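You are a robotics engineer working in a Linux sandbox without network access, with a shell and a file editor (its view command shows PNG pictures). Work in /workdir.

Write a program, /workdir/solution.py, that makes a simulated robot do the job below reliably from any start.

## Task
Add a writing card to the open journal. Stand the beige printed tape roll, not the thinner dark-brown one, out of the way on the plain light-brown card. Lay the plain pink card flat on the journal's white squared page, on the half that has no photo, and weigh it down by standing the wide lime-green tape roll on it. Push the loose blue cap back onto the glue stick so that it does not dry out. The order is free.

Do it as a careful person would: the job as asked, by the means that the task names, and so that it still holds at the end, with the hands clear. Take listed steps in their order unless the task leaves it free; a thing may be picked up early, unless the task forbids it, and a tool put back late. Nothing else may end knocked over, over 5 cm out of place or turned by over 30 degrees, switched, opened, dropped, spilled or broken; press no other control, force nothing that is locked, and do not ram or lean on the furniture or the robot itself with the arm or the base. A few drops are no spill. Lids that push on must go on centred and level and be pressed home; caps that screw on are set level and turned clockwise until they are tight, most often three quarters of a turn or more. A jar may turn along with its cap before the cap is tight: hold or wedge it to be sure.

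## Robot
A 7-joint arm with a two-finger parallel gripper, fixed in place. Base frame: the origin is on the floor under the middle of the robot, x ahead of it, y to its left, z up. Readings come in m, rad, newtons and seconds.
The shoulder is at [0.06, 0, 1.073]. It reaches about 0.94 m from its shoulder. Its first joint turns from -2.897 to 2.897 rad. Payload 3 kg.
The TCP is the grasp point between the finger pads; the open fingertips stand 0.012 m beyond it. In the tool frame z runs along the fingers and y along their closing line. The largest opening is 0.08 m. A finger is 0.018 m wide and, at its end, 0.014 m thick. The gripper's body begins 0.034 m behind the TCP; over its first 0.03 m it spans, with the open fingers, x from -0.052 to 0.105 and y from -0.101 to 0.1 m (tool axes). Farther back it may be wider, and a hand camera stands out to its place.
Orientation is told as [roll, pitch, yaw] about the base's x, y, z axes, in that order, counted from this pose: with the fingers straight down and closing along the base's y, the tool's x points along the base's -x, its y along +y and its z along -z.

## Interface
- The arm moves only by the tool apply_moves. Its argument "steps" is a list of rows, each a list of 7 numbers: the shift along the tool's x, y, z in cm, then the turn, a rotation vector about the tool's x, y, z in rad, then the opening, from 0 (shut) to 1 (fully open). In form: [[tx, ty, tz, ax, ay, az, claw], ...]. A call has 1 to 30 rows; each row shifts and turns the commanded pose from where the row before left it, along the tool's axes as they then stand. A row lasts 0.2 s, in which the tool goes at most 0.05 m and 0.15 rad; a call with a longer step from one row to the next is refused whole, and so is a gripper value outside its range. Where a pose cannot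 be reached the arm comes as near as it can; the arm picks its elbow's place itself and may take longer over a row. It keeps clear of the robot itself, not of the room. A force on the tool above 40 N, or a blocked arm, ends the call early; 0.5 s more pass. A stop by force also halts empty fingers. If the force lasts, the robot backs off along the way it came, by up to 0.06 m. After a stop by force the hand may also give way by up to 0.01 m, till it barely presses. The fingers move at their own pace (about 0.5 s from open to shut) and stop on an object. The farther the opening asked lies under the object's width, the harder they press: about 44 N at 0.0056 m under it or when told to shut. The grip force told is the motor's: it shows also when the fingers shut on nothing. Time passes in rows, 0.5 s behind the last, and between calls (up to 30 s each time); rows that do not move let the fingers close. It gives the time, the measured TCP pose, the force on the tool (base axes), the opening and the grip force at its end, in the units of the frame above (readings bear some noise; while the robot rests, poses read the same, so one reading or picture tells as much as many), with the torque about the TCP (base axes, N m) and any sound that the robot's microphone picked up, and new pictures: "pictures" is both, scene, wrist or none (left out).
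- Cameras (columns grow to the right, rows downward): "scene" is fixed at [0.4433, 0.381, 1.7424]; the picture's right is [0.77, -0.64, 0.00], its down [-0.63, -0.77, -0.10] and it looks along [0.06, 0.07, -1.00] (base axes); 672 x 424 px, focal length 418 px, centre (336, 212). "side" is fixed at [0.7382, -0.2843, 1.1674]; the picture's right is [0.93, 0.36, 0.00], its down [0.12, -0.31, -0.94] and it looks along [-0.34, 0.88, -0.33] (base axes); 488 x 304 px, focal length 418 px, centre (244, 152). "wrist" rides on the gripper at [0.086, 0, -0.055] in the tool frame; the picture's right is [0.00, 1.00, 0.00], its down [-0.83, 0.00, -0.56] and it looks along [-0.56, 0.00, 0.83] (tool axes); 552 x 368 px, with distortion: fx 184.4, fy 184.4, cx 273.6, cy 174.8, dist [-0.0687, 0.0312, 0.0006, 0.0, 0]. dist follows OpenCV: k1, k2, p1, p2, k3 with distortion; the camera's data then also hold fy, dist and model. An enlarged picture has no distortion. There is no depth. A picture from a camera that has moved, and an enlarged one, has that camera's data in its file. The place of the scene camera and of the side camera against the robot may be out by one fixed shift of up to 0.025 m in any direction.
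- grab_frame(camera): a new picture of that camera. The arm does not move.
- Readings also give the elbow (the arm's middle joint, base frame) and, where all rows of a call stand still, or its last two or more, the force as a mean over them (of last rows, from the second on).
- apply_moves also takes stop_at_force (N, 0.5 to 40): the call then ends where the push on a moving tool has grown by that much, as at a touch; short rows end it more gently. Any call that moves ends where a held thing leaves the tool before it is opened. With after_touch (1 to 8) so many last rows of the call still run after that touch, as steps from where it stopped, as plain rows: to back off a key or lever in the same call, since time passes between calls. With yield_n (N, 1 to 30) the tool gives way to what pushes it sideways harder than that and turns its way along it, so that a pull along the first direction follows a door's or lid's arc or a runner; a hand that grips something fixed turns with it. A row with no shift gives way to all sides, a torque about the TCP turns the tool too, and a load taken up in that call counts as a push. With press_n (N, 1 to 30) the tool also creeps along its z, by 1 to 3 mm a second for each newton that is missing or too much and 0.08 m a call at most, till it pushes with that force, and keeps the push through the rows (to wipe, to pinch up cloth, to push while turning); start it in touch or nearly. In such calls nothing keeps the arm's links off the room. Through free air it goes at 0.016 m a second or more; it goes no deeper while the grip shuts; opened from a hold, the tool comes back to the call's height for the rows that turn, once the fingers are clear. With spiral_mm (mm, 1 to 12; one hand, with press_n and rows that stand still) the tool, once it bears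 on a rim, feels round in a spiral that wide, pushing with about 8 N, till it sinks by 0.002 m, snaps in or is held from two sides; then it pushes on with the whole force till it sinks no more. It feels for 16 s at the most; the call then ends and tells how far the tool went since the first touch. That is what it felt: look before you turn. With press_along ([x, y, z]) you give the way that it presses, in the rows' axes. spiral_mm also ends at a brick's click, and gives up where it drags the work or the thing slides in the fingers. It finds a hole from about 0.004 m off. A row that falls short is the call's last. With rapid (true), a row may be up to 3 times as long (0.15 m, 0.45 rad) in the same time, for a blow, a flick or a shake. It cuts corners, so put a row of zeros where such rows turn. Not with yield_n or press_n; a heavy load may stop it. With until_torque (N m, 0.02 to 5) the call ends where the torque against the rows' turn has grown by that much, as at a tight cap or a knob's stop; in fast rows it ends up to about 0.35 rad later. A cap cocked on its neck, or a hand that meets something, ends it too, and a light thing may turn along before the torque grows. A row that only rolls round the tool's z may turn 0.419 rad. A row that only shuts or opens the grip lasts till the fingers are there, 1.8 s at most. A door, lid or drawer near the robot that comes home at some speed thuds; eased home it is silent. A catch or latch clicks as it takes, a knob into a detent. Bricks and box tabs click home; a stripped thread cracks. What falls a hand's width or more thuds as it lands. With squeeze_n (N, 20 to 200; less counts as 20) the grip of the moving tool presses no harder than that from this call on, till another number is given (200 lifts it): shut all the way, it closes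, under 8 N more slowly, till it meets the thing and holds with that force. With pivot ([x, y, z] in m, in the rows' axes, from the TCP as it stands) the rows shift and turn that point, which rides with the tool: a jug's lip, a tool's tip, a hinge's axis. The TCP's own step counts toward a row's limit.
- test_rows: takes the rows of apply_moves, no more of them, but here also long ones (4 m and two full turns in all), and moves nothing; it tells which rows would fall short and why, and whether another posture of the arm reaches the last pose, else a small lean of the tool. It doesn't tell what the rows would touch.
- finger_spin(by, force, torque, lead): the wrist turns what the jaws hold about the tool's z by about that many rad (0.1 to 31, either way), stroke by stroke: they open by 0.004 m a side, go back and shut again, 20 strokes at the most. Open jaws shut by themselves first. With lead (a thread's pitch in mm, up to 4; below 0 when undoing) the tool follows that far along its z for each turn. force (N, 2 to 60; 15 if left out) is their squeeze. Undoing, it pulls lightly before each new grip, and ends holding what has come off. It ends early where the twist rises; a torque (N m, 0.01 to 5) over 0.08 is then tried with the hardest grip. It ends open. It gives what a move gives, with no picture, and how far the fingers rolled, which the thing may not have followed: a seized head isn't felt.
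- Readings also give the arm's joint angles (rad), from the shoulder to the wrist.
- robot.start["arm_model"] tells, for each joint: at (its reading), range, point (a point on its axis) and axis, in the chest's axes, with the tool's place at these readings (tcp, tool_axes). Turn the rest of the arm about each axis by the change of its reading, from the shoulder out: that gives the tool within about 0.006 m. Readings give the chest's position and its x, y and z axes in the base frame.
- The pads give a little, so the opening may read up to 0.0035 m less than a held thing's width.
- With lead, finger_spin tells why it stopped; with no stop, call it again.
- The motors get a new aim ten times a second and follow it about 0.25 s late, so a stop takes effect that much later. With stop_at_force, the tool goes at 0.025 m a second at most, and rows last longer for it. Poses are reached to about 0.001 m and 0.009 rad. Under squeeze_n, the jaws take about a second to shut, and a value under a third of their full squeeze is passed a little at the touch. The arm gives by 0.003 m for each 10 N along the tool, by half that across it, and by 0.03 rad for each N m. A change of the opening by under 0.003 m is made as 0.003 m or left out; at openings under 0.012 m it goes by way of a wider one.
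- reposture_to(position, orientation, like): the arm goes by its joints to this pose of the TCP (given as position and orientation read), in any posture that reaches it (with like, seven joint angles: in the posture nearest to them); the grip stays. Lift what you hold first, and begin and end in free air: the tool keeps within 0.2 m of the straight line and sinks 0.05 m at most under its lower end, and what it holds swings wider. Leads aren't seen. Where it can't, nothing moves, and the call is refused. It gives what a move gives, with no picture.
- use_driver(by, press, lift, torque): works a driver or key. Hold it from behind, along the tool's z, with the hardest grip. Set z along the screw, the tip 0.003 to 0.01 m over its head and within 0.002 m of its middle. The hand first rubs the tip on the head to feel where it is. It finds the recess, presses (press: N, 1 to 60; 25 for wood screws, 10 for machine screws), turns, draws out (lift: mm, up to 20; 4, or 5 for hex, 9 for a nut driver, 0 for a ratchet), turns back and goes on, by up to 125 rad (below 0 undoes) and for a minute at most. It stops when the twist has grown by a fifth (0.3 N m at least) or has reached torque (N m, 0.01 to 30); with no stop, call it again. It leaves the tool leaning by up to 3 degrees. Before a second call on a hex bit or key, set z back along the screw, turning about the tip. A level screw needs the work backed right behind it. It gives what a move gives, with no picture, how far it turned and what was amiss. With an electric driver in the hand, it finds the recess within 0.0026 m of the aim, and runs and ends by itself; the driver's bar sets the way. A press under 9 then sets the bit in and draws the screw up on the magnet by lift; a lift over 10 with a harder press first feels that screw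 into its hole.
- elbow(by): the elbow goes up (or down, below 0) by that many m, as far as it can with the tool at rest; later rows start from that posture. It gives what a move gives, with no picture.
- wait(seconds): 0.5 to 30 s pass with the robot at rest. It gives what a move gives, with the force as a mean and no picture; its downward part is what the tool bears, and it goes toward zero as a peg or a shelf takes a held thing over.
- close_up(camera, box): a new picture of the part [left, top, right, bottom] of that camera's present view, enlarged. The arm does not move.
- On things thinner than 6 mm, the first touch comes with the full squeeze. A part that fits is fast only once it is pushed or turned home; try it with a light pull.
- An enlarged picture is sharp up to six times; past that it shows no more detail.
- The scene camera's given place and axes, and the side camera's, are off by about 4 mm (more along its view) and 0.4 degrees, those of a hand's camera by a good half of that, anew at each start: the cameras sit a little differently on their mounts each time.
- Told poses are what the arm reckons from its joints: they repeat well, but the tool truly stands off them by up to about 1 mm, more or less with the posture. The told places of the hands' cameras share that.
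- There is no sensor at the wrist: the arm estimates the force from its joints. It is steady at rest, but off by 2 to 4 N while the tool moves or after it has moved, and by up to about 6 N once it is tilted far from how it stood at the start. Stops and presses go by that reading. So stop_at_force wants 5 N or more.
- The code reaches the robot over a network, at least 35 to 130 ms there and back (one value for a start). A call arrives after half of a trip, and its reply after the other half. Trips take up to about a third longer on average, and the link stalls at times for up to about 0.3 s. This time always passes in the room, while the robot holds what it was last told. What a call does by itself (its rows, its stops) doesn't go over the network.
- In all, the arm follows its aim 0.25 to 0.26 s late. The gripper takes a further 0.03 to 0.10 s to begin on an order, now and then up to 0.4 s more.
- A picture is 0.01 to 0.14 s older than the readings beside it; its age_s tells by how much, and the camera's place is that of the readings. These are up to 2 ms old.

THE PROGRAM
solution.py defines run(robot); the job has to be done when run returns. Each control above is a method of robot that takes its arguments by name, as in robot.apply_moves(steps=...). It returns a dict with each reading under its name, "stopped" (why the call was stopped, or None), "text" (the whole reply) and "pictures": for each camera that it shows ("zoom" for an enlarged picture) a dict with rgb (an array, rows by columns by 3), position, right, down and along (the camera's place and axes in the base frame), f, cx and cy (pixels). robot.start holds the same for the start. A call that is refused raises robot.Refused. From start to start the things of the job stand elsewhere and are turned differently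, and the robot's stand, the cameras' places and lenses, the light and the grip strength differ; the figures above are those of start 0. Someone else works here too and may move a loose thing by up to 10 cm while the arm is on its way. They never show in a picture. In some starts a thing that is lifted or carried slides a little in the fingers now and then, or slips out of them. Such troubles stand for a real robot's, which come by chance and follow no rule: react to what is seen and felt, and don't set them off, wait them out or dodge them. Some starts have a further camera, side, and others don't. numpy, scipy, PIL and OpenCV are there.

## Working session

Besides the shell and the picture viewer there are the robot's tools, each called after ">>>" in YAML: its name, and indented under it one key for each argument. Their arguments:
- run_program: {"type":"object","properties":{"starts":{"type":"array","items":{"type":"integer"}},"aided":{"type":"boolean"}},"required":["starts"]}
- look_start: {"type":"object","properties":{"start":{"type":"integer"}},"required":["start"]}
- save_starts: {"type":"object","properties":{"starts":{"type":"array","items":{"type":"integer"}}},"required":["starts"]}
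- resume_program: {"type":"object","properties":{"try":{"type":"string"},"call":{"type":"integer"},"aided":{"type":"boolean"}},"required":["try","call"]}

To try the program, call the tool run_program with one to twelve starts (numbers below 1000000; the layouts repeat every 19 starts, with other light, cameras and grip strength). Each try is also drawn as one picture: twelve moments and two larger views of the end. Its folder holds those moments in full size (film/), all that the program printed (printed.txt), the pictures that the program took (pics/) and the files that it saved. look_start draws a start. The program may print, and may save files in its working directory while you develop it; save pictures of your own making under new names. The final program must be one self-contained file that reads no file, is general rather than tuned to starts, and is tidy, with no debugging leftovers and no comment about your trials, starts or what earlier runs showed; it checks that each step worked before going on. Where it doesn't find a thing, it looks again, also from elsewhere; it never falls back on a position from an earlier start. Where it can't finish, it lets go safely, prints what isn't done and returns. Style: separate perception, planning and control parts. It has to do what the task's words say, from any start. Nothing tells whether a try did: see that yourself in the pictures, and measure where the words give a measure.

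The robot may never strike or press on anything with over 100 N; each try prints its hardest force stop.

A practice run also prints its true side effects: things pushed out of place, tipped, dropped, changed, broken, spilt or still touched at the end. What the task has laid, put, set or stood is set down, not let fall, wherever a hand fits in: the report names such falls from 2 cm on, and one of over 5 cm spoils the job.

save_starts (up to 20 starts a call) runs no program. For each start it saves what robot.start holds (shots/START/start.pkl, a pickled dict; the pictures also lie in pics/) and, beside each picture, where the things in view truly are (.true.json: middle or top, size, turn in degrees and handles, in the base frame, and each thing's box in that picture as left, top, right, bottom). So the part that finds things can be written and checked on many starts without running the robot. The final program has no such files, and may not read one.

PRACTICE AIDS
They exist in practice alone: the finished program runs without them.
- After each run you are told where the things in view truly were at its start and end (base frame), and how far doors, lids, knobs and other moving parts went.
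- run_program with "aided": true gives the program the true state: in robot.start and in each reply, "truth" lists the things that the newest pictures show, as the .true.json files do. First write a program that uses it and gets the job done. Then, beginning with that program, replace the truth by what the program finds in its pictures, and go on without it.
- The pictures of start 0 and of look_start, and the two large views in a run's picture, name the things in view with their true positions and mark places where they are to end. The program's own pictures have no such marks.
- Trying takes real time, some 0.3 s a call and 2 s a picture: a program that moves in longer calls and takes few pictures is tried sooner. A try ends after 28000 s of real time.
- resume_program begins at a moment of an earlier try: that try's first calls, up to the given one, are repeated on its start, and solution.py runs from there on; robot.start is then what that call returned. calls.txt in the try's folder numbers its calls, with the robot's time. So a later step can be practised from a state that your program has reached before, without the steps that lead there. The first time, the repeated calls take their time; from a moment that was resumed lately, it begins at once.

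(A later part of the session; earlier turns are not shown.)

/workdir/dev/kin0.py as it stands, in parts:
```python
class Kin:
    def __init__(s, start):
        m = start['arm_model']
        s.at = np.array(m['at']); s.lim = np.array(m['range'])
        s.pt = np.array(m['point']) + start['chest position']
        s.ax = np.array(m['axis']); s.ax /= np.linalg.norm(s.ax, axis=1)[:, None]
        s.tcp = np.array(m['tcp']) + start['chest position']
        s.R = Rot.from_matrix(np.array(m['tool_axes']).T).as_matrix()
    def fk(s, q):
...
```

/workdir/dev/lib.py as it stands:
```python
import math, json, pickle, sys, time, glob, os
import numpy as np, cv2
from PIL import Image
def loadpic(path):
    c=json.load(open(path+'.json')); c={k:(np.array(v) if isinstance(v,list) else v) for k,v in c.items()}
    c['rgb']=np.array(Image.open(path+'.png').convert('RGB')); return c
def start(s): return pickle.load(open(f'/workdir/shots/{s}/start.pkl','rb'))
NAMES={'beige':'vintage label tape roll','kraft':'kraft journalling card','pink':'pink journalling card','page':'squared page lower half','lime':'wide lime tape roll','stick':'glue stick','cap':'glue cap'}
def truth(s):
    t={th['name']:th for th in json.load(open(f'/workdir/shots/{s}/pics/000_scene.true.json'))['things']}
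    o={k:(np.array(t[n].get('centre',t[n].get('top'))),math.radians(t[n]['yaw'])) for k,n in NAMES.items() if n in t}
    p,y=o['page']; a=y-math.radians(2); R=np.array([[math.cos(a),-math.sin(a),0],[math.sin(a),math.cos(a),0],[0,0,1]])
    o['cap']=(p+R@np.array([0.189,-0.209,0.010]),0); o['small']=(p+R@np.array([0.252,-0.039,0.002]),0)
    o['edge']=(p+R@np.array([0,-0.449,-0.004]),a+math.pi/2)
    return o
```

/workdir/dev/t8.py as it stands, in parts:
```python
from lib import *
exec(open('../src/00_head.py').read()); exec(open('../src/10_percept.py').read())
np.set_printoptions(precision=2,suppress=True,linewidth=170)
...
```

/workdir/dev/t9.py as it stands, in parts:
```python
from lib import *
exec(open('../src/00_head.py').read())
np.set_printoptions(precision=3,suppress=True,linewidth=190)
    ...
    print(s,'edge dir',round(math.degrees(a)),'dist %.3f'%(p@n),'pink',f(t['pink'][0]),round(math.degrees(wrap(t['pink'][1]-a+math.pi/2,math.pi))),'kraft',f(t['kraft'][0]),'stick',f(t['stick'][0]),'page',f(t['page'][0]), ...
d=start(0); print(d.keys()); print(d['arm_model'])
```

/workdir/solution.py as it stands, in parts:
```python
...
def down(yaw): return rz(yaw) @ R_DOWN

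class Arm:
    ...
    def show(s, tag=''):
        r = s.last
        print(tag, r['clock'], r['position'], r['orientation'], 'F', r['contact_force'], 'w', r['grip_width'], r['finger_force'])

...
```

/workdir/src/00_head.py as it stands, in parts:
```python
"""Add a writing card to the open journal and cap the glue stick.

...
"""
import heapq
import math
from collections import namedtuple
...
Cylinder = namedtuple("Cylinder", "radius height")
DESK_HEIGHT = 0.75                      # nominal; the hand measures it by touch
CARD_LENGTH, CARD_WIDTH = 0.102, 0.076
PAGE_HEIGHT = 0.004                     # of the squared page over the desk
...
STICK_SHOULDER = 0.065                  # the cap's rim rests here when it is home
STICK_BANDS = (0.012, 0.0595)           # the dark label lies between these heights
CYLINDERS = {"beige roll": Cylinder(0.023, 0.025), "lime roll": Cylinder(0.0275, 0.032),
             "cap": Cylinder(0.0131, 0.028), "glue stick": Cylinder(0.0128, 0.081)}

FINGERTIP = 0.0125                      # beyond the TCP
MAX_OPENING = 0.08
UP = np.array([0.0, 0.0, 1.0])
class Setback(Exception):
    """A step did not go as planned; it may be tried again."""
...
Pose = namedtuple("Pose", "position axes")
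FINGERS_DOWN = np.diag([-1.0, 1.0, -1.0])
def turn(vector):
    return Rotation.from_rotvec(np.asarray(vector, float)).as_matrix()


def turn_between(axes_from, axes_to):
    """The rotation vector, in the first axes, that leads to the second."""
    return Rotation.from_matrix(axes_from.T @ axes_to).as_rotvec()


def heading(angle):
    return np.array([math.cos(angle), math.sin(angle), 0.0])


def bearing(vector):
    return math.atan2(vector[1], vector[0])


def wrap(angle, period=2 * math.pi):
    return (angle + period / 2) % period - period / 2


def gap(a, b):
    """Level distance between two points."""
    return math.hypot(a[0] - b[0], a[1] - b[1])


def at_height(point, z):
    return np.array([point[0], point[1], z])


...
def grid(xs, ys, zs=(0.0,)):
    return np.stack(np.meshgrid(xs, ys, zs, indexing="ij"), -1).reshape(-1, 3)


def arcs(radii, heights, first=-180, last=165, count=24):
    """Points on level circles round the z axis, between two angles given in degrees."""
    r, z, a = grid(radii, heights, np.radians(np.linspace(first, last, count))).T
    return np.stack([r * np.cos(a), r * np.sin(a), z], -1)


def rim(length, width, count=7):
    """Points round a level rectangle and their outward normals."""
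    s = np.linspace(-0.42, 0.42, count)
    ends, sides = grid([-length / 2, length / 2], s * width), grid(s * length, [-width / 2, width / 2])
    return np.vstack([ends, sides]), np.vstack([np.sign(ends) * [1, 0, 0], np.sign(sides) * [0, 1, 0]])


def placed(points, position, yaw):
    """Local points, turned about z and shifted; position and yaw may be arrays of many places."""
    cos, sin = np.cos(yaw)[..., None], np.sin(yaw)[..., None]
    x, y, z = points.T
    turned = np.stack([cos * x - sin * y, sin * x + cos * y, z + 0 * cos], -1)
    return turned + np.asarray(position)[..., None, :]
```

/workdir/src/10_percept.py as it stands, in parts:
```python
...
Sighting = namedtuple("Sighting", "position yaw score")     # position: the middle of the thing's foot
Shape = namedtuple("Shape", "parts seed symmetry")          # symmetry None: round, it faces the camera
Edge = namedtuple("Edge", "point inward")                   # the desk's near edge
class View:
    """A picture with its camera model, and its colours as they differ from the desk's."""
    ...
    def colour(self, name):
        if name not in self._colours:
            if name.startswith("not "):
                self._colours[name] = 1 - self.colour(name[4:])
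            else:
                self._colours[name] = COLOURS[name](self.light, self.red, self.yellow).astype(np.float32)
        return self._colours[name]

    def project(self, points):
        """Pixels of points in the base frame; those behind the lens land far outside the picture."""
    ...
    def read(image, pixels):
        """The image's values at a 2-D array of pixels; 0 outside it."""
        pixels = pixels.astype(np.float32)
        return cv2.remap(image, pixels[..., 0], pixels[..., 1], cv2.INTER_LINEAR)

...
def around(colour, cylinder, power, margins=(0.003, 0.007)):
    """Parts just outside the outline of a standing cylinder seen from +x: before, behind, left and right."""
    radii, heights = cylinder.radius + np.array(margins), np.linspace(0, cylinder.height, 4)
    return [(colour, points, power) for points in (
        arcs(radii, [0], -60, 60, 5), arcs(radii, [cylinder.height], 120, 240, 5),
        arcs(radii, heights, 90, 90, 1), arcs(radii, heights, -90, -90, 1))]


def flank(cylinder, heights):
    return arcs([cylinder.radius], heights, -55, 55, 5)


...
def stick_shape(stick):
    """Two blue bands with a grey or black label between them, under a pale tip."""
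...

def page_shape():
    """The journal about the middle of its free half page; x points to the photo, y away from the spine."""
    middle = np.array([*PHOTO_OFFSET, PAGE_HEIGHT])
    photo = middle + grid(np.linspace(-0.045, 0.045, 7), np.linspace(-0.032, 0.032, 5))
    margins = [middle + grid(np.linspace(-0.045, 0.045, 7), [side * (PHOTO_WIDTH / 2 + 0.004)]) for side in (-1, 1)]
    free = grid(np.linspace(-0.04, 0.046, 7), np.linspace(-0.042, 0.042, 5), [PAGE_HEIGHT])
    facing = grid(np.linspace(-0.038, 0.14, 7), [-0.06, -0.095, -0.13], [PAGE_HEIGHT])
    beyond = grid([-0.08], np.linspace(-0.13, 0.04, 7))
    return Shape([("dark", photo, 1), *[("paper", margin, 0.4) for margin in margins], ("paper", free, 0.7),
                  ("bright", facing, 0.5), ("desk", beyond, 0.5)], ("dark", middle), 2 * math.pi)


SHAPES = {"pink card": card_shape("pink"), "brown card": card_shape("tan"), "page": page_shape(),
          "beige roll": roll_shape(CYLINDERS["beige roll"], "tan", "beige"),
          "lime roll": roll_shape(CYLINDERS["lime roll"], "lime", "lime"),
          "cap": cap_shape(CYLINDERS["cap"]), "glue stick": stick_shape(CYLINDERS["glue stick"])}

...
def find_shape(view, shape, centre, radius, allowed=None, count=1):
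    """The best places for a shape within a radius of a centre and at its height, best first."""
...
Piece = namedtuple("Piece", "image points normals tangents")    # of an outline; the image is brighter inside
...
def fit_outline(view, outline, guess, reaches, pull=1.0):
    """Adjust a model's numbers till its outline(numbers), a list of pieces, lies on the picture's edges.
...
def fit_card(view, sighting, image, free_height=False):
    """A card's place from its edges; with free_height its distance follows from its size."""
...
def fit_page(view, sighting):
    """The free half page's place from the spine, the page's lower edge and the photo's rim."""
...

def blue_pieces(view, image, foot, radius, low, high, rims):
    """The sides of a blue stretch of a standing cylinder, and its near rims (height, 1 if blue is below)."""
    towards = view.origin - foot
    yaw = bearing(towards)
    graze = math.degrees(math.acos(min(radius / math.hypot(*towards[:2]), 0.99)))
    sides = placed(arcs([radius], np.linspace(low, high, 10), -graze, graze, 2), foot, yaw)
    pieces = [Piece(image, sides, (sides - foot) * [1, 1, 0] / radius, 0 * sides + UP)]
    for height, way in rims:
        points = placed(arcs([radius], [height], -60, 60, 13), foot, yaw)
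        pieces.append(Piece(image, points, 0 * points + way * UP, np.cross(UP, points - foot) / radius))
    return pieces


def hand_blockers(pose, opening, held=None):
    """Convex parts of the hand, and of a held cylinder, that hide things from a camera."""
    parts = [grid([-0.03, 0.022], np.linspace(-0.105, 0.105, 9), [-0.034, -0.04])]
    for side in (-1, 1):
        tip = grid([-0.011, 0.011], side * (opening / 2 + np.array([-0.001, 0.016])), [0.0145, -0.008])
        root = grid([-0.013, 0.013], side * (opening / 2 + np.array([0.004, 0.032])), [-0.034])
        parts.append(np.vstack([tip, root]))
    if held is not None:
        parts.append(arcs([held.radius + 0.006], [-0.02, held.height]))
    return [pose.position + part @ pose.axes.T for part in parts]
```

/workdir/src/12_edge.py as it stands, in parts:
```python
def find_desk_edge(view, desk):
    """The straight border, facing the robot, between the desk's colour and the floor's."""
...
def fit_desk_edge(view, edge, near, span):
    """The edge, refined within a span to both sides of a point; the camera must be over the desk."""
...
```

View /workdir/view/out.png

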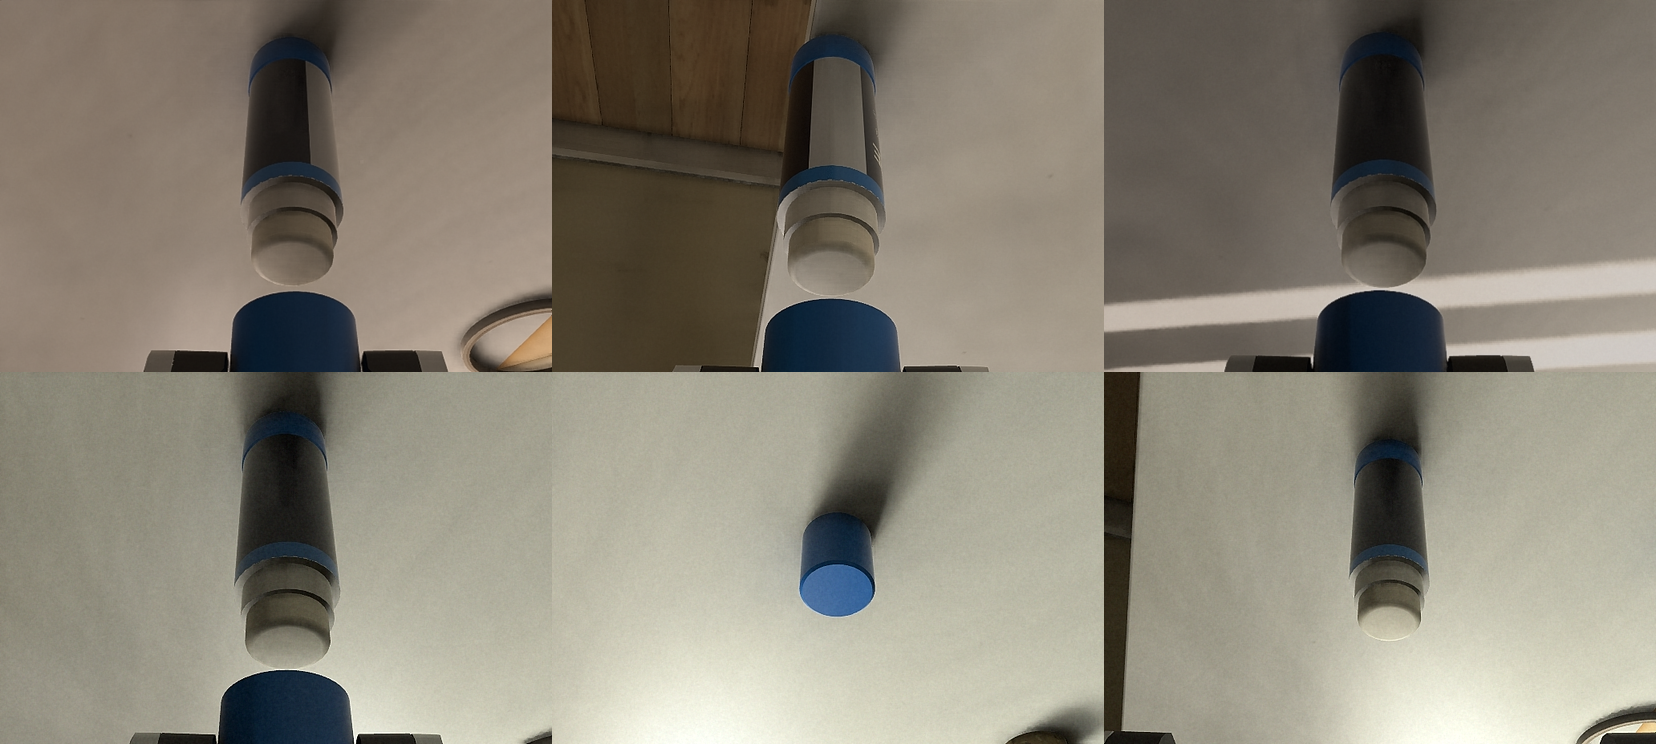

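```bash
cd /workdir/src && python3 - <<'E'
import re
h=open('00_head.py').read()
h=h.replace('import heapq\n','')
h=h.replace('STICK_BANDS = (0.012, 0.0595)','STICK_BANDS = (0.013, 0.060)').replace('(0.013, 0.060)           #','(0.013, 0.060)            #')
h=h.replace('"cap": Cylinder(0.0131, 0.028), "glue stick": Cylinder(0.0128, 0.081)}','"cap": Cylinder(0.0131, 0.028), "glue stick": Cylinder(0.0131, 0.081),\n             "capped stick": Cylinder(0.0131, 0.093)}')
h=h.replace('''def placed(points''','''def ball(centre, radius):
    return centre + radius * np.vstack([np.eye(3), -np.eye(3)])


def placed(points''')
h=h.replace('''FINGERTIP = 0.0125''','''JOURNAL = np.array([(-0.06, -0.165), (0.165, 0.055)])   # its corners, from the middle of the free half

FINGERTIP = 0.0125''').replace('Cylinder(0.0131, 0.093)}\n\nJOURNAL','Cylinder(0.0131, 0.093)}\nJOURNAL')
open('00_head.py','w').write(h)
p=open('10_percept.py').read()
a=p.index('def blue_pieces'); b=p.index('def hand_blockers')
new='''def fit_stick(view, sighting):
    """A standing glue stick's place from its two blue bands."""
    image, radius = -(view.red + view.yellow), CYLINDERS["glue stick"].radius
    low, high = STICK_BANDS

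    def outline(n):
        frame = Pose(at_height(n, sighting.position[2]), np.eye(3))
        return (cylinder_pieces(view, image, frame, radius, (0.002, low - 0.002), [(0, -1, 0), (low, 1, 0)])
                + cylinder_pieces(view, image, frame, radius, (high + 0.001, STICK_SHOULDER - 0.001), [(high, -1, 0)]))

    numbers, share = fit_outline(view, outline, sighting.position[:2], (0.003, 0.002, 0.0015))
    return sighting._replace(position=at_height(numbers, sighting.position[2])), share


def fit_cap(view, frame, held=False):
    """The frame of the cap's rim; a held cap may also have slid, or tipped about the frame's y axis."""
    image, cap = -(view.red + view.yellow), CYLINDERS["cap"]

    def moved(n):
        return Pose(frame.position + frame.axes @ n[:3], frame.axes @ turn([0, n[3], 0]))

    def outline(n):
        return cylinder_pieces(view, image, moved(n), cap.radius, (0.001, cap.height - 0.002),
                               [(0, -1, 0), (cap.height - 0.0005, 1, 180)])

    numbers, share = fit_outline(view, outline, np.zeros(4), (0.008, 0.004, 0.002, 0.001) if held else (0.003, 0.0015),
                                 np.array([1, 1, 1, 2] if held else [1, 1, 1e5, 1e4]))
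    return moved(numbers), share


def cylinder_pieces(view, image, frame, radius, stretch, rims):
    """A stretch of a cylinder's two sides, and rims: (height, 1 if the inside is below, 0 near or 180 far)."""
    towards = (view.origin - frame.position) @ frame.axes
    axes = frame.axes @ turn(bearing(towards) * UP)
    graze = math.degrees(math.acos(min(radius / math.hypot(*towards[:2]), 0.99)))
    sides = arcs([radius], np.linspace(*stretch, 10), -graze, graze, 2)
    parts = [(sides, sides * [1, 1, 0] / radius, 0 * sides + UP)]
    for height, way, middle in rims:
        points = arcs([radius], [height], middle - 60, middle + 60, 13)
        parts.append((points, 0 * points + way * UP, np.cross(UP, points) / radius))
    return [Piece(image, frame.position + points @ axes.T, normals @ axes.T, tangents @ axes.T)
            for points, normals, tangents in parts]


'''
edge=open('12_edge.py').read().lstrip('\n')+'\n\n'
p=p[:a]+new+edge+p[b:]
p=p.replace('''def page_shape():''','''def capped_shape(stick):
    """A blue foot and a blue head with the label between them."""
    foot, head = np.array([0.003, 0.009]), np.linspace(0.062, 0.09, 8)
    beside = arcs([stick.radius + 0.004, stick.radius + 0.009], np.r_[foot, head], -90, 90, 2)
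    return Shape([("bluish", flank(stick, foot), 0.8), ("bluish", flank(stick, head), 2),
                  ("not blue", flank(stick, np.linspace(0.018, 0.053, 5)), 1), ("not blue", beside, 2),
                  *around("not blue", stick, 0.3)], ("bluish", [stick.radius, 0, 0.006]), None)


def page_shape():''')
p=p.replace('''"glue stick": stick_shape(CYLINDERS["glue stick"])}''','''"glue stick": stick_shape(CYLINDERS["glue stick"]),
          "capped stick": capped_shape(CYLINDERS["capped stick"])}''')
open('10_percept.py','w').write(p)
import os; os.remove('12_edge.py')
E
cat > 20_plan.py <<'E'
# ---------------------------------------------------------------- planning

Grip = namedtuple("Grip", "turn opening turn_rate")         # fingertips on a card; turn_rate in rad per m slid
Slide = namedtuple("Slide", "poses opening")
Grab = namedtuple("Grab", "side joints")                    # side 1: the tool's y points up; -1: down

TWISTS = np.arange(-1.75, 3.2, 0.25)    # of the hand against the arm's plane: what the last joint allows
CARD_GRIPS = [Grip(math.pi / 2, 0.06, 14.0), Grip(-math.pi / 2, 0.06, 14.0), Grip(0, 0.04, 8.0), Grip(math.pi, 0.04, 8.0)]
CARD_OVERHANG = 0.035
LAY_PITCH = math.radians(43)


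def leaning(yaw, tilt=0.0):
    """Tool axes with the fingers down, tipped towards the yaw's direction; they close level."""
    return turn(yaw * UP) @ turn([0, -tilt, 0]) @ FINGERS_DOWN


def pitched(yaw, pitch, side):
    """Tool axes that point along a yaw and down by a pitch, with one finger above the other."""
    return leaning(yaw, math.pi / 2 - pitch) @ turn([0, 0, side * math.pi / 2])


def raised(pose, height):
    return Pose(pose.position + height * UP, pose.axes)


class ArmModel:
    """The arm's kinematics, from the joint axes that the robot reports."""

    def __init__(self, start):
        model, chest = start["arm_model"], np.asarray(start["chest position"], float)
        self.joints, self.limits = np.array(model["at"]), np.array(model["range"])
        self.points, self.directions = model["point"] + chest, np.array(model["axis"])
        self.tool = Pose(model["tcp"] + chest, Rotation.from_matrix(np.transpose(model["tool_axes"])).as_matrix())
        self.shoulder = self.points[1]

    def forward(self, joints):
        """The tool's pose, and each joint's point and direction."""
        spin, shift, points, directions = np.eye(3), np.zeros(3), [], []
        for step, point, direction in zip(turn(self.directions * (joints - self.joints)[:, None]),
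                                          self.points, self.directions):
            points.append(spin @ point + shift)
            directions.append(spin @ direction)
            spin, shift = spin @ step, shift + spin @ (point - step @ point)
        return Pose(spin @ self.tool.position + shift, spin @ self.tool.axes), np.array(points), np.array(directions)

    def solve(self, pose, seed):
        """Joint angles near a seed that reach the pose, well within their ranges and with a bent elbow; or None."""
        low, high = self.limits.T + [[0.12], [-0.12]]
        low[3] = 0.85
        joints = np.clip(seed, low, high)
        for _ in range(25):
            tool, points, directions = self.forward(joints)
            error = np.r_[pose.position - tool.position, 0.3 * tool.axes @ turn_between(tool.axes, pose.axes)]
            if np.linalg.norm(error) < 5e-4:
                return joints
            jacobian = np.vstack([np.cross(directions, tool.position - points).T, 0.3 * directions.T])
            step = jacobian.T @ np.linalg.solve(jacobian @ jacobian.T + 1e-4 * np.eye(6), error)
            joints = np.clip(joints + step * min(1, 0.4 / np.abs(step).max()), low, high)
        return None

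    def azimuth(self, point):
        return bearing(point - self.shoulder)

    def to_polar(self, pose):
        """Radius, azimuth and height about the shoulder's axis; the hand's twist and swing against the arm's plane."""
        azimuth = self.azimuth(pose.position)
        axes = turn(-azimuth * UP) @ pose.axes
        swing = np.cross(-UP, axes[:, 2])
        swing *= math.acos(np.clip(-axes[2, 2], -1, 1)) / max(np.linalg.norm(swing), 1e-9)
        twist = wrap(bearing(-(turn(-swing) @ axes)[:, 0]) - TWISTS.mean()) + TWISTS.mean()
        return np.array([gap(pose.position, self.shoulder), azimuth, pose.position[2], twist, *swing[:2]])

    def from_polar(self, polar):
        radius, azimuth, height, twist, *swing = polar
        return Pose(at_height(self.shoulder + radius * heading(azimuth), height),
                    turn(azimuth * UP) @ turn([*swing, 0]) @ leaning(twist))

    def reaches(self, pose):
        _, azimuth, _, twist, *_ = self.to_polar(pose)
        return self.solve(pose, [azimuth, 0.5, 0, 1.6, 0, 1.0, -twist]) is not None

    def arc(self, start, end):
        """Poses from one to another that swing round the robot and twist the hand the way it can go."""
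        first, last = self.to_polar(start), self.to_polar(end)
        change = last - first
        distance = np.linalg.norm(change[:3] * [1, max(first[0], last[0]), 1])
        angle = abs(change[1]) + abs(change[3]) + np.linalg.norm(change[4:])
        count = math.ceil(max(distance / 0.035, angle / 0.125, 1))
        return [self.from_polar(first + change * (i + 1) / count) for i in range(count)]

    def viewpoint(self, target, distance):
        """A pose whose fingers point at the target from above, leaning as little as the reach allows."""
        for tilt in (0.0, 0.15, 0.3, 0.45, 0.6):
            axes = leaning(self.azimuth(target), tilt)
            pose = Pose(target + distance * (UP - math.tan(tilt) * heading(self.azimuth(target))), axes)
            if self.reaches(pose):
                return pose
        return None


def hand_boxes(opening):
    """The hand's body, camera and fingers as boxes (low corner, high corner) in the tool's axes."""
    inner = opening / 2
    return [((-0.052, -0.101, -0.25), (0.052, 0.101, -0.034)), ((0, -0.04, -0.12), (0.105, 0.04, -0.034)),
            ((-0.011, -inner - 0.016, -0.01), (0.011, inner + 0.016, FINGERTIP)),
            ((-0.013, -inner - 0.032, -0.034), (0.013, inner + 0.032, -0.01))]


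def clearance(poses, boxes, points):
    """The least distance from boxes, which ride along these poses, to any of the points."""
    positions, axes = (np.array(column) for column in zip(*poses))
    local = (points - positions[:, None]) @ axes
    return min(np.linalg.norm(local - np.clip(local, low, high), axis=-1).min(initial=1.0) for low, high in boxes)


def depth_below(axes, boxes):
    """How far the boxes hang below the TCP."""
    return max(-np.minimum(np.multiply(low, axes[2]), np.multiply(high, axes[2])).sum() for low, high in boxes)


def obstacle_points(places, without=()):
    """Points on the outsides of the known things."""
    points = [np.empty((0, 3))]
    for name, sighting in places.items():
        if name in without:
            continue
        if name in CYLINDERS:
            radius, height = CYLINDERS[name]
            local = arcs([radius], np.linspace(0, height, round(height / 0.02) + 1), count=12, last=150)
        elif name == "page":
            local = rim(*np.ptp(JOURNAL, axis=0), 12)[0] + [*JOURNAL.mean(0), 0]
        else:
            local = np.vstack([rim(CARD_LENGTH, CARD_WIDTH)[0],
                               grid([-CARD_LENGTH / 2, CARD_LENGTH / 2], [-CARD_WIDTH / 2, CARD_WIDTH / 2])])
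        points.append(placed(local, sighting.position, sighting.yaw))
    return np.vstack(points)


def plan_descent(model, point, tilt, opening, obstacles, shunned=()):
    """The cost and pose of the best way to bring the TCP down on a point with this tilt, or None."""
    options = []
    for twist in TWISTS:
        pose = Pose(point, leaning(model.azimuth(point) + twist, tilt))
        room = clearance([raised(pose, h) for h in (0, 0.02, 0.04)], hand_boxes(opening), obstacles)
        dislike = sum(math.exp(-(np.linalg.norm(turn_between(pose.axes, axes)) / 0.7) ** 2) for axes in shunned)
        if room > 0.004:
            options.append((abs(tilt) + 0.1 * abs(twist) + 25 * max(0, 0.03 - room) + dislike, pose))
    options.sort(key=lambda option: option[0])
    return next((option for option in options if model.reaches(option[1])), None)


def plan_transfer(model, source, target, opening, source_obstacles, target_obstacles, shunned=()):
    """Poses to take and to set down a standing thing; both lean alike, so that it stays upright."""
    best = (math.inf, None, None)
    for tilt in sorted(np.arange(-5, 6) / 10, key=abs):
        if 2 * abs(tilt) >= best[0]:
            break
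        put = plan_descent(model, target, tilt, opening, target_obstacles)
        take = put and plan_descent(model, source, tilt, opening, source_obstacles, shunned)
        if take and take[0] + put[0] < best[0]:
            best = (take[0] + put[0], take[1], put[1])
    if best[1] is None:
        raise Setback("the hand has no room, or no reach, to take it and set it down")
    return best[1:]


def plan_carry(model, start, end, boxes, obstacles, lowest):
    """The lowest arc, with the TCP at least at a given height, on which the boxes clear the obstacles."""
    for height in lowest + np.arange(0, 0.2, 0.02):
        first, last = (Pose(at_height(pose.position, height), pose.axes) for pose in (start, end))
        poses = [first, *model.arc(first, last)]
        if clearance(poses, boxes, obstacles) > 0.018:
            break
    return poses


def plan_grab(model, edge, point):
    """How the hand, held level, can pinch a card that overhangs the edge at this point; or None."""
    along = (point - model.shoulder) @ np.cross(edge.inward, UP)
    if not 0.33 <= abs(along) <= 0.62:
        return None
    side, yaw = int(np.sign(along)), bearing(edge.inward)
    axes = pitched(yaw, 0, side)
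    joints = [model.azimuth(point) - 0.4 * side, 0.9, 0, 2.2, 1.6 * side, 1.7, -1.5 if side > 0 else -1.64]
    for back, height in ((0.02, 0), (0.07, 0), (0.07, 0.22)):
        joints = model.solve(Pose(point - back * edge.inward + height * UP, axes), joints)
        if joints is None:
            return None
    return Grab(side, joints)


def edge_goals(model, edge, shunned):
    """Places for the card over the edge, where the hand can pinch it."""
    points = [edge.point + along * np.cross(edge.inward, UP) for along in np.arange(-0.9, 0.9, 0.02)]
    return [Sighting(point + (CARD_LENGTH / 2 - CARD_OVERHANG) * edge.inward, bearing(edge.inward), 1)
            for point in points if all(gap(point, other) > 0.05 for other in shunned) and plan_grab(model, edge, point)]


def card_routes(card, goals):
    """Ways of two straight legs from a card to one of the goals: (length, turn rate, positions, yaws)."""
    steps = np.linspace(0, 1, 9)
    for goal in goals:
        change = wrap(goal.yaw - card.yaw, math.pi)
        corners = [(card.position + goal.position) / 2, *(card.position + arcs([0.03, 0.06, 0.11], [0], last=135, count=8))]
        for corner in corners:
            first, second = gap(card.position, corner) + 1e-6, gap(corner, goal.position) + 1e-6
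            positions = np.vstack([np.linspace(card.position, corner, 9), np.linspace(corner, goal.position, 9)[1:]])
            for share in (first / (first + second), 0.0, 1.0):
                yaws = card.yaw + change * np.r_[share * steps, share + (1 - share) * steps[1:]]
                rate = max(abs(change) - 0.1, 0) * max(share / first, (1 - share) / second)
                yield first + second, rate, positions, yaws


def plan_slide(model, card, goals, edge, obstacles, clutter):
    """The best way to slide the card, under two fingertips, to one of the goals.

    The card keeps off the obstacles, and as far as it can off what clutter(points) rates as not bare."""
    outline = rim(CARD_LENGTH, CARD_WIDTH)[0]
    card_box = [((-CARD_LENGTH / 2, -CARD_WIDTH / 2, -0.01), (CARD_LENGTH / 2, CARD_WIDTH / 2, 0.01))]
    wanted = min(0.012, clearance([Pose(card.position, turn(card.yaw * UP))], card_box, obstacles) - 0.001)
    best = (math.inf, None)
    for length, rate, positions, yaws in sorted(card_routes(card, goals), key=lambda route: route[0]):
        if length >= best[0]:
            break
        inside = (positions - edge.point) @ edge.inward
        if rate > CARD_GRIPS[0].turn_rate or inside[8] < min(0.03, (inside[0] + inside[-1]) / 2 - 0.001):
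            continue
        frames = [Pose(position, axes) for position, axes in zip(positions, turn(yaws[:, None] * UP))]
        room = clearance(frames, card_box, obstacles)
        cost = length * (1 + 6 * clutter(placed(outline, positions, yaws)).mean()) + 0.002 * rate \
            + 30 * max(0, wanted - room)
        if cost >= best[0]:
            continue
        azimuths = np.array([model.azimuth(position) for position in positions])
        for grip in CARD_GRIPS:
            twists = np.unwrap(wrap(yaws + grip.turn - azimuths - TWISTS.mean())) + TWISTS.mean()
            if rate > grip.turn_rate or twists.min() < TWISTS[0] or twists.max() > TWISTS[-1]:
                continue
            poses = [Pose(frame.position + FINGERTIP * UP, frame.axes @ leaning(grip.turn)) for frame in frames]
            room = clearance(poses, hand_boxes(grip.opening)[:2], obstacles)
            total = cost + 8 * max(0, 0.03 - room) + 0.01 * np.abs(twists).max() + 0.3 / grip.turn_rate
            if room > 0.006 and total < best[0] and model.reaches(poses[0]):
                best = (total, Slide([poses[0], poses[8], poses[-1]], grip.opening))
    if best[1] is None:
        raise Setback("there is no free way to slide the pink card")
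    return best[1]


def plan_lay(middle, yaw, side, length, opening):
    """Poses that lay down a card which stands out of the fingers by a length.

    At the first, its far edge is on the ground; there the fingers open. Along the others, the
    lower finger lets the near edge down and draws out from under it."""
    far = middle + CARD_LENGTH / 2 * heading(yaw)
    axes = pitched(yaw, LAY_PITCH, side)
    poses = [Pose(far - length * axes[:, 2], axes)]
    overlap = CARD_LENGTH - length + FINGERTIP
    for pitch, slope, share in ((52, 28, 1), (60, 20, 1), (65, 14, 0.7), (67, 9, 0.3), (67, 6, 0)):
        axes, slope = pitched(yaw, math.radians(pitch), side), math.radians(slope)
        near = far + CARD_LENGTH * (math.sin(slope) * UP - math.cos(slope) * heading(yaw))
        poses.append(Pose(near + (share * overlap - FINGERTIP) * axes[:, 2] + side * opening / 2 * axes[:, 1], axes))
    return poses + [Pose(poses[-1].position - 0.015 * heading(yaw), axes)]
E
cat > 30_control.py <<'E'
# ---------------------------------------------------------------- control

class Arm:
    """Turns poses into robot calls, and notices when one goes wrong."""

    def __init__(self, robot):
        self.robot, self.reading = robot, robot.start
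        self.model = ArmModel(robot.start)
        self.opening = MAX_OPENING      # as asked
        self.holding = False

    @property
    def pose(self):
        return Pose(np.array(self.reading["position"], float),
                    Rotation.from_euler("xyz", self.reading["orientation"]).as_matrix() @ FINGERS_DOWN)

    @property
    def width(self):
        return self.reading["grip_width"]

    def call(self, control, **arguments):
        try:
            reply = getattr(self.robot, control)(**arguments)
        except self.robot.Refused as refusal:
            raise Setback(f"the robot refused {control}: {refusal}") from None
        if "position" in reply:
            self.reading = reply
        return reply

    def rows(self, poses, step, turn_step):
        rows, last = [], self.pose
        for pose in poses:
            shift, spin = pose.position - last.position, turn_between(last.axes, pose.axes)
            count = math.ceil(max(np.linalg.norm(shift) / step, np.linalg.norm(spin) / turn_step, 1))
            for i in range(count):
                axes = last.axes @ turn(spin * i / count)
                rows.append([*map(float, 100 * shift @ axes / count), *map(float, spin / count),
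                             self.opening / MAX_OPENING])
            last = pose
        return rows

    def send(self, rows, **options):
        """Run rows; returns why they were stopped, if they were."""
        for first in range(0, len(rows), 30):
            stopped = self.call("apply_moves", steps=rows[first:first + 30], **options)["stopped"]
            if stopped and "left the tool" in stopped:
                self.holding = False
                raise Setback("it slipped out of the fingers")
            if stopped:
                return stopped
        return None

    def go(self, *poses, step=0.04, turn_step=0.13):
        """Move through free air along these poses."""
        stopped = self.send(self.rows(poses, step, turn_step))
        if stopped:
            raise Setback(f"the arm was stopped: {stopped}")
        if np.linalg.norm(self.pose.position - poses[-1].position) > 0.008:
            raise Setback("the arm fell short of its aim")

    def shift(self, vector, step=0.04):
        self.go(Pose(self.pose.position + vector, self.pose.axes), step=step)

    def travel(self, goal, floor):
        """Go to a pose: up, over at a height that keeps the whole hand above the floor, and down."""
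        start, boxes = self.pose, hand_boxes(MAX_OPENING)
        height = floor + max(depth_below(pose.axes, boxes) for pose in (start, *self.model.arc(start, goal)))
        first, last = (raised(pose, max(0, height - pose.position[2])) for pose in (start, goal))
        if first.position[2] > start.position[2] + 0.005:
            self.go(first)
        self.go(*self.model.arc(first, last))
        if last.position[2] > goal.position[2]:
            self.go(goal)

    def feel(self, goal, step=0.004):
        """Move gently to a pose; tells whether a touch ended the move. A stop counts once it recurs."""
        before = None
        for _ in range(5):
            if not self.send(self.rows([goal], step, 0.05), stop_at_force=6):
                return False
            if before is not None and np.linalg.norm(self.pose.position - before) < 0.0015:
                break
            before, step = self.pose.position, 0.001
        return True

    def approach(self, goal):
        """Move gently to a pose that should be free."""
        if self.feel(goal) and np.linalg.norm(self.pose.position - goal.position) > 0.003:
            raise Setback("something is in the hand's way")

    def rest(self, rows=1, **options):
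        return self.send([[0, 0, 0, 0, 0, 0, self.opening / MAX_OPENING]] * rows, **options)

    def open(self, opening):
        self.opening, self.holding = opening, False
        self.rest(2)

    def shut(self, squeeze):
        self.opening = 0.0
        self.rest(3, squeeze_n=squeeze)
        self.holding = True

    def press_down(self, force, rows):
        self.rest(rows, press_n=force, press_along=(-self.pose.axes[2]).tolist())

    def rub(self, poses, force):
        """Bear down with a force and move through these poses, at whatever height that takes."""
        self.press_down(force, 3)
        height = self.pose.position[2]
        rows = self.rows([Pose(at_height(pose.position, height), pose.axes) for pose in poses], 0.003, 0.05)
        return self.send(rows, press_n=force)

    def reposture(self, pose, joints):
        orientation = Rotation.from_matrix(pose.axes @ FINGERS_DOWN).as_euler("xyz")
        reply = self.call("reposture_to", position=pose.position.tolist(), orientation=orientation.tolist(),
                          like=joints.tolist())
        if reply["stopped"]:
            raise Setback(f"the arm was stopped: {reply['stopped']}")

    def picture(self, camera, box=None):
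        if box is None:
            return self.call("grab_frame", camera=camera)["pictures"][camera]
        return self.call("close_up", camera=camera, box=box)["pictures"]["zoom"]
E
cat > 40_observer.py <<'E'
# ---------------------------------------------------------------- looking about

Look = namedtuple("Look", "size height sure")   # a thing's radius and middle height; the score that confirms it
LOOKS = {"pink card": Look(0.064, 0, 0.2), "brown card": Look(0.064, 0, 0.2), "page": Look(0.13, 0, 0.25),
         "beige roll": Look(0.03, 0.012, 0.25), "lime roll": Look(0.035, 0.016, 0.25), "cap": Look(0.02, 0.014, 0.4),
         "glue stick": Look(0.04, 0.04, 0.3), "capped stick": Look(0.045, 0.046, 0.3)}
HEADROOM = 0.11                         # over the desk, the hand travels above all that stands within reach
REACH = 0.93


class Observer:
    """Points the cameras at things, and remembers where each was last seen."""

    def __init__(self, arm):
        self.arm, self.model = arm, arm.model
        self.pictures = arm.robot.start["pictures"]
        self.lens, self.lens_pose = View(self.pictures["wrist"]), arm.pose
        self.camera_error = np.zeros(3)         # of the wrist camera's told place, in the tool's axes
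        self.desk = DESK_HEIGHT
        self.edge = find_desk_edge(View(self.pictures["scene"]), self.desk)
        self.places = {}

    def on_desk(self, points):
        return ((points - self.edge.point) @ self.edge.inward > -0.04) \
            & (np.linalg.norm((points - self.model.shoulder)[..., :2], axis=-1) < REACH)

    def ground(self, point):
        """The point below this one on the desk, or on the journal."""
        page = self.places.get("page")
        local = page and ((point - page.position) @ turn(page.yaw * UP))[:2]
        on_journal = page and np.all((local > JOURNAL[0]) & (local < JOURNAL[1]))
        return at_height(point, self.desk + (PAGE_HEIGHT if on_journal else 0))

    def hover(self, pose):
        self.arm.travel(pose, self.desk + HEADROOM)

    def wrist_view(self, target=None, radius=0.0, held=None):
        """A picture from the hand, enlarged round a target if one is given."""
        pose, box, size = self.arm.pose, None, np.array([self.lens.width, self.lens.height])
        if target is not None:
            local = (ball(target, radius) - pose.position) @ pose.axes
            pixels = np.clip(self.lens.project(self.lens_pose.position + local @ self.lens_pose.axes.T), 0, size)
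            extent = size * max(np.max(np.ptp(pixels, axis=0) / size), 1 / 6)
            if extent[0] < 0.9 * size[0]:
                corner = np.clip((pixels.min(0) + pixels.max(0) - extent) / 2, 0, size - extent)
                box = [int(value) for value in (*corner, *(corner + extent))]
        return View(self.arm.picture("wrist", box), pose.axes @ self.camera_error,
                    hand_blockers(pose, self.arm.width, held))

    def recognise(self, view, name, near, radius):
        """The thing's exact place in a close view, or None."""
        ground = at_height(near, self.desk) if name == "page" else self.ground(near)
        for sighting in find_shape(view, SHAPES[name], ground, radius, self.on_desk):
            if sighting.score < LOOKS[name].sure:
                return None
            share = 1.0
            if name == "page":
                sighting, share = fit_page(view, sighting)
            elif name.endswith("card"):
                sighting, share = fit_card(view, sighting, view.red if name == "pink card" else view.yellow)
            elif name.endswith("stick"):
                sighting, share = fit_stick(view, sighting)
            elif name == "cap":
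                frame, share = fit_cap(view, Pose(sighting.position, np.eye(3)))
                sighting = sighting._replace(position=frame.position)
            return sighting if share > 0.3 else None
        return None

    def glance(self, name, near=None, radius=0.02, held=None):
        """Look for a thing near a place, by default its last one, without moving; None if it is not there."""
        near = self.places[name].position if near is None else near
        view = self.wrist_view(near + LOOKS[name].height * UP, LOOKS[name].size + radius + 0.015, held)
        sighting = self.recognise(view, name, near, radius)
        if sighting:
            self.places[name] = sighting
        return sighting

    def inspect(self, name, guess):
        """Go and look for a thing from above a place, and follow it if it lies off to one side."""
        for _ in range(3):
            pose = self.model.viewpoint(at_height(guess, self.desk), 0.15)
            if pose is None:
                return None
            self.hover(pose)
            sighting = self.glance(name, guess, 0.035) or self.glance(name, guess, 0.13)
            if sighting is None or gap(sighting.position, guess) < 0.03:
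                return sighting
            guess = sighting.position
        return None

    def wide_views(self, name):
        """Pictures of the whole desk: from the fixed cameras, then from the hand at one lookout after another."""
        fixed = [camera for camera in ("scene", "side") if camera in self.pictures]
        for camera in fixed[::-1] if name.endswith("stick") else fixed:
            yield View(self.arm.picture(camera))
        page = self.places.get("page")
        middle = self.model.azimuth(page.position) if page else bearing(self.edge.inward)
        for offset in (0.0, -0.6, 0.6, -1.2, 1.2):
            if self.on_desk(self.model.shoulder + 0.8 * heading(middle + offset)):
                self.hover(self.model.from_polar([0.46, middle + offset, self.desk + 0.22, 0, 0, -0.15]))
                yield self.wrist_view(at_height(self.model.shoulder + 0.62 * heading(middle + offset), self.desk), 0.2)
                yield View(self.arm.picture("scene"))

    def guesses(self, name):
        if name in self.places:
            yield self.places[name].position
        for view in self.wide_views(name):
            for sighting in find_shape(view, SHAPES[name], at_height(self.model.shoulder, self.desk), REACH,
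                                       self.on_desk, 2):
                if sighting.score > 0.6 * LOOKS[name].sure:
                    yield sighting.position

    def locate(self, name):
        """Look at a thing from close by; if it is not where it was, search the desk for it."""
        tried = []
        for guess in self.guesses(name):
            if all(gap(guess, other) > 0.06 for other in tried):
                tried.append(guess)
                sighting = self.inspect(name, guess)
                if sighting:
                    return sighting
        self.places.pop(name, None)
        raise Setback(f"the {name} is nowhere to be seen")

    def measure_edge(self, near):
        """Take a close look at the desk's edge beside a place."""
        inside = (near - self.edge.point) @ self.edge.inward
        for depth in (0.13, 0.17):
            pose = self.model.viewpoint(at_height(near + (depth - inside) * self.edge.inward, self.desk), 0.2)
            if pose is None:
                continue
            self.hover(pose)
            edge = self.edge._replace(point=at_height(self.edge.point, self.desk))
            edge, share = fit_desk_edge(self.wrist_view(), edge, near, 0.2)
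            if share > 0.35:
                self.edge = edge
                return
        raise Setback("the desk's edge is not to be made out")

    def clutter_map(self):
        """A function that rates points from 0, bare desk as the hand now sees it, to 1."""
        view = self.wrist_view()
        covered = view.clear * (1 - np.maximum(view.colour("desk"), cv2.dilate(view.colour("pink"), np.ones((5, 5)))))
        return lambda points: view.read(covered, view.project(points)) \
            * ((points - self.edge.point) @ self.edge.inward > 0.01)

    def calibrate_camera(self, name):
        """Find how far the wrist camera sits off its told place, from a card seen with the hand twisted three ways."""
        card = self.locate(name)
        equations, measured = [], []
        for twist in (-1.5, 0.05, 1.6):
            self.hover(Pose(card.position + 0.14 * UP, leaning(self.model.azimuth(card.position) + twist)))
            view = self.wrist_view(card.position, 0.1)
            seen = self.recognise(view, name, card.position, 0.02)
            if seen is None:
                raise Setback(f"the {name} has moved")
            measured.append(fit_card(view, seen, view.red, free_height=True)[0].position)
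            equations.append(np.hstack([np.eye(2), -self.arm.pose.axes[:2, :2]]))
        equations, targets = np.vstack(equations), np.array(measured)[:, :2].ravel()
        solution = np.linalg.lstsq(equations, targets, rcond=None)[0]
        if np.abs(equations @ solution - targets).max() > 0.001 or np.abs(solution[2:]).max() > 0.012:
            raise Setback(f"the {name} has moved")
        self.camera_error[:2] += solution[2:]
        self.desk = np.mean(measured, 0)[2]
        self.places[name] = card._replace(position=at_height(solution, self.desk))

    def correct_height(self, felt):
        """The desk was felt at this height; what the wrist camera made of it was off by the difference."""
        self.camera_error[2] -= felt - self.desk
        self.places = {name: s._replace(position=s.position + (felt - self.desk) * UP) for name, s in self.places.items()}
        self.edge = self.edge._replace(point=at_height(self.edge.point, felt))
        self.desk = felt
E
cat > 50_job.py <<'E'
# ---------------------------------------------------------------- the job

Hold = namedtuple("Hold", "height opening squeeze")     # the TCP over the thing's foot; the opening to take it with
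HOLDS = {"beige roll": Hold(0.019, 0.08, 30), "lime roll": Hold(0.022, 0.08, 30), "cap": Hold(0.02, 0.055, 40)}
CARRY_HEIGHT = 0.03                     # of a carried thing over the desk, where nothing is in its way
ATTEMPTS = 5


class Job:
    def __init__(self, robot):
        self.arm = Arm(robot)
        self.eye = Observer(self.arm)
        self.model = self.arm.model
        self.origin = None              # the pose at which the cylinder in the hand was taken
        self.bad_grips = {name: [] for name in HOLDS}
        self.bad_grabs = []

    def run(self):
        goals = [("stand the beige tape roll on the light-brown card", self.beige_roll_is_placed, self.place_beige_roll),
                 ("lay the pink card on the free half of the page", self.card_is_laid, self.lay_card),
                 ("stand the lime tape roll on the pink card", self.lime_roll_is_placed, self.place_lime_roll),
                 ("push the cap onto the glue stick", self.stick_is_capped, self.cap_stick)]
        self.prepare()
        undone = goals
        for _ in range(3):
            for _, is_done, do in undone:
                self.attempt(lambda: self.achieve(is_done, do))
            undone = [goal for goal in goals if not self.attempt(goal[1], 2)]
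            if not undone:
                break
        self.attempt(self.stand_clear, 2)
        for words, _, _ in undone:
            print("Not done:", words)
        if not undone:
            print("All done.")

    def attempt(self, action, attempts=ATTEMPTS):
        """What the action returns; after a setback the hand is freed and the action is tried again."""
        for _ in range(attempts):
            try:
                return action()
            except Setback as setback:
                print("Setback:", setback)
                self.recover()
        return None

    @staticmethod
    def achieve(is_done, do):
        if not is_done():
            do()
            if not is_done():
                raise Setback("the step did not work out")

    def recover(self):
        """Put back what the hand holds, and lift the hand clear."""
        try:
            if self.arm.holding and self.origin:
                self.set_down(*self.origin)
        except Setback as setback:
            print("Setback:", setback)
        try:
            if not self.arm.holding:
                self.arm.open(max(self.arm.opening, self.arm.width, 0.04))
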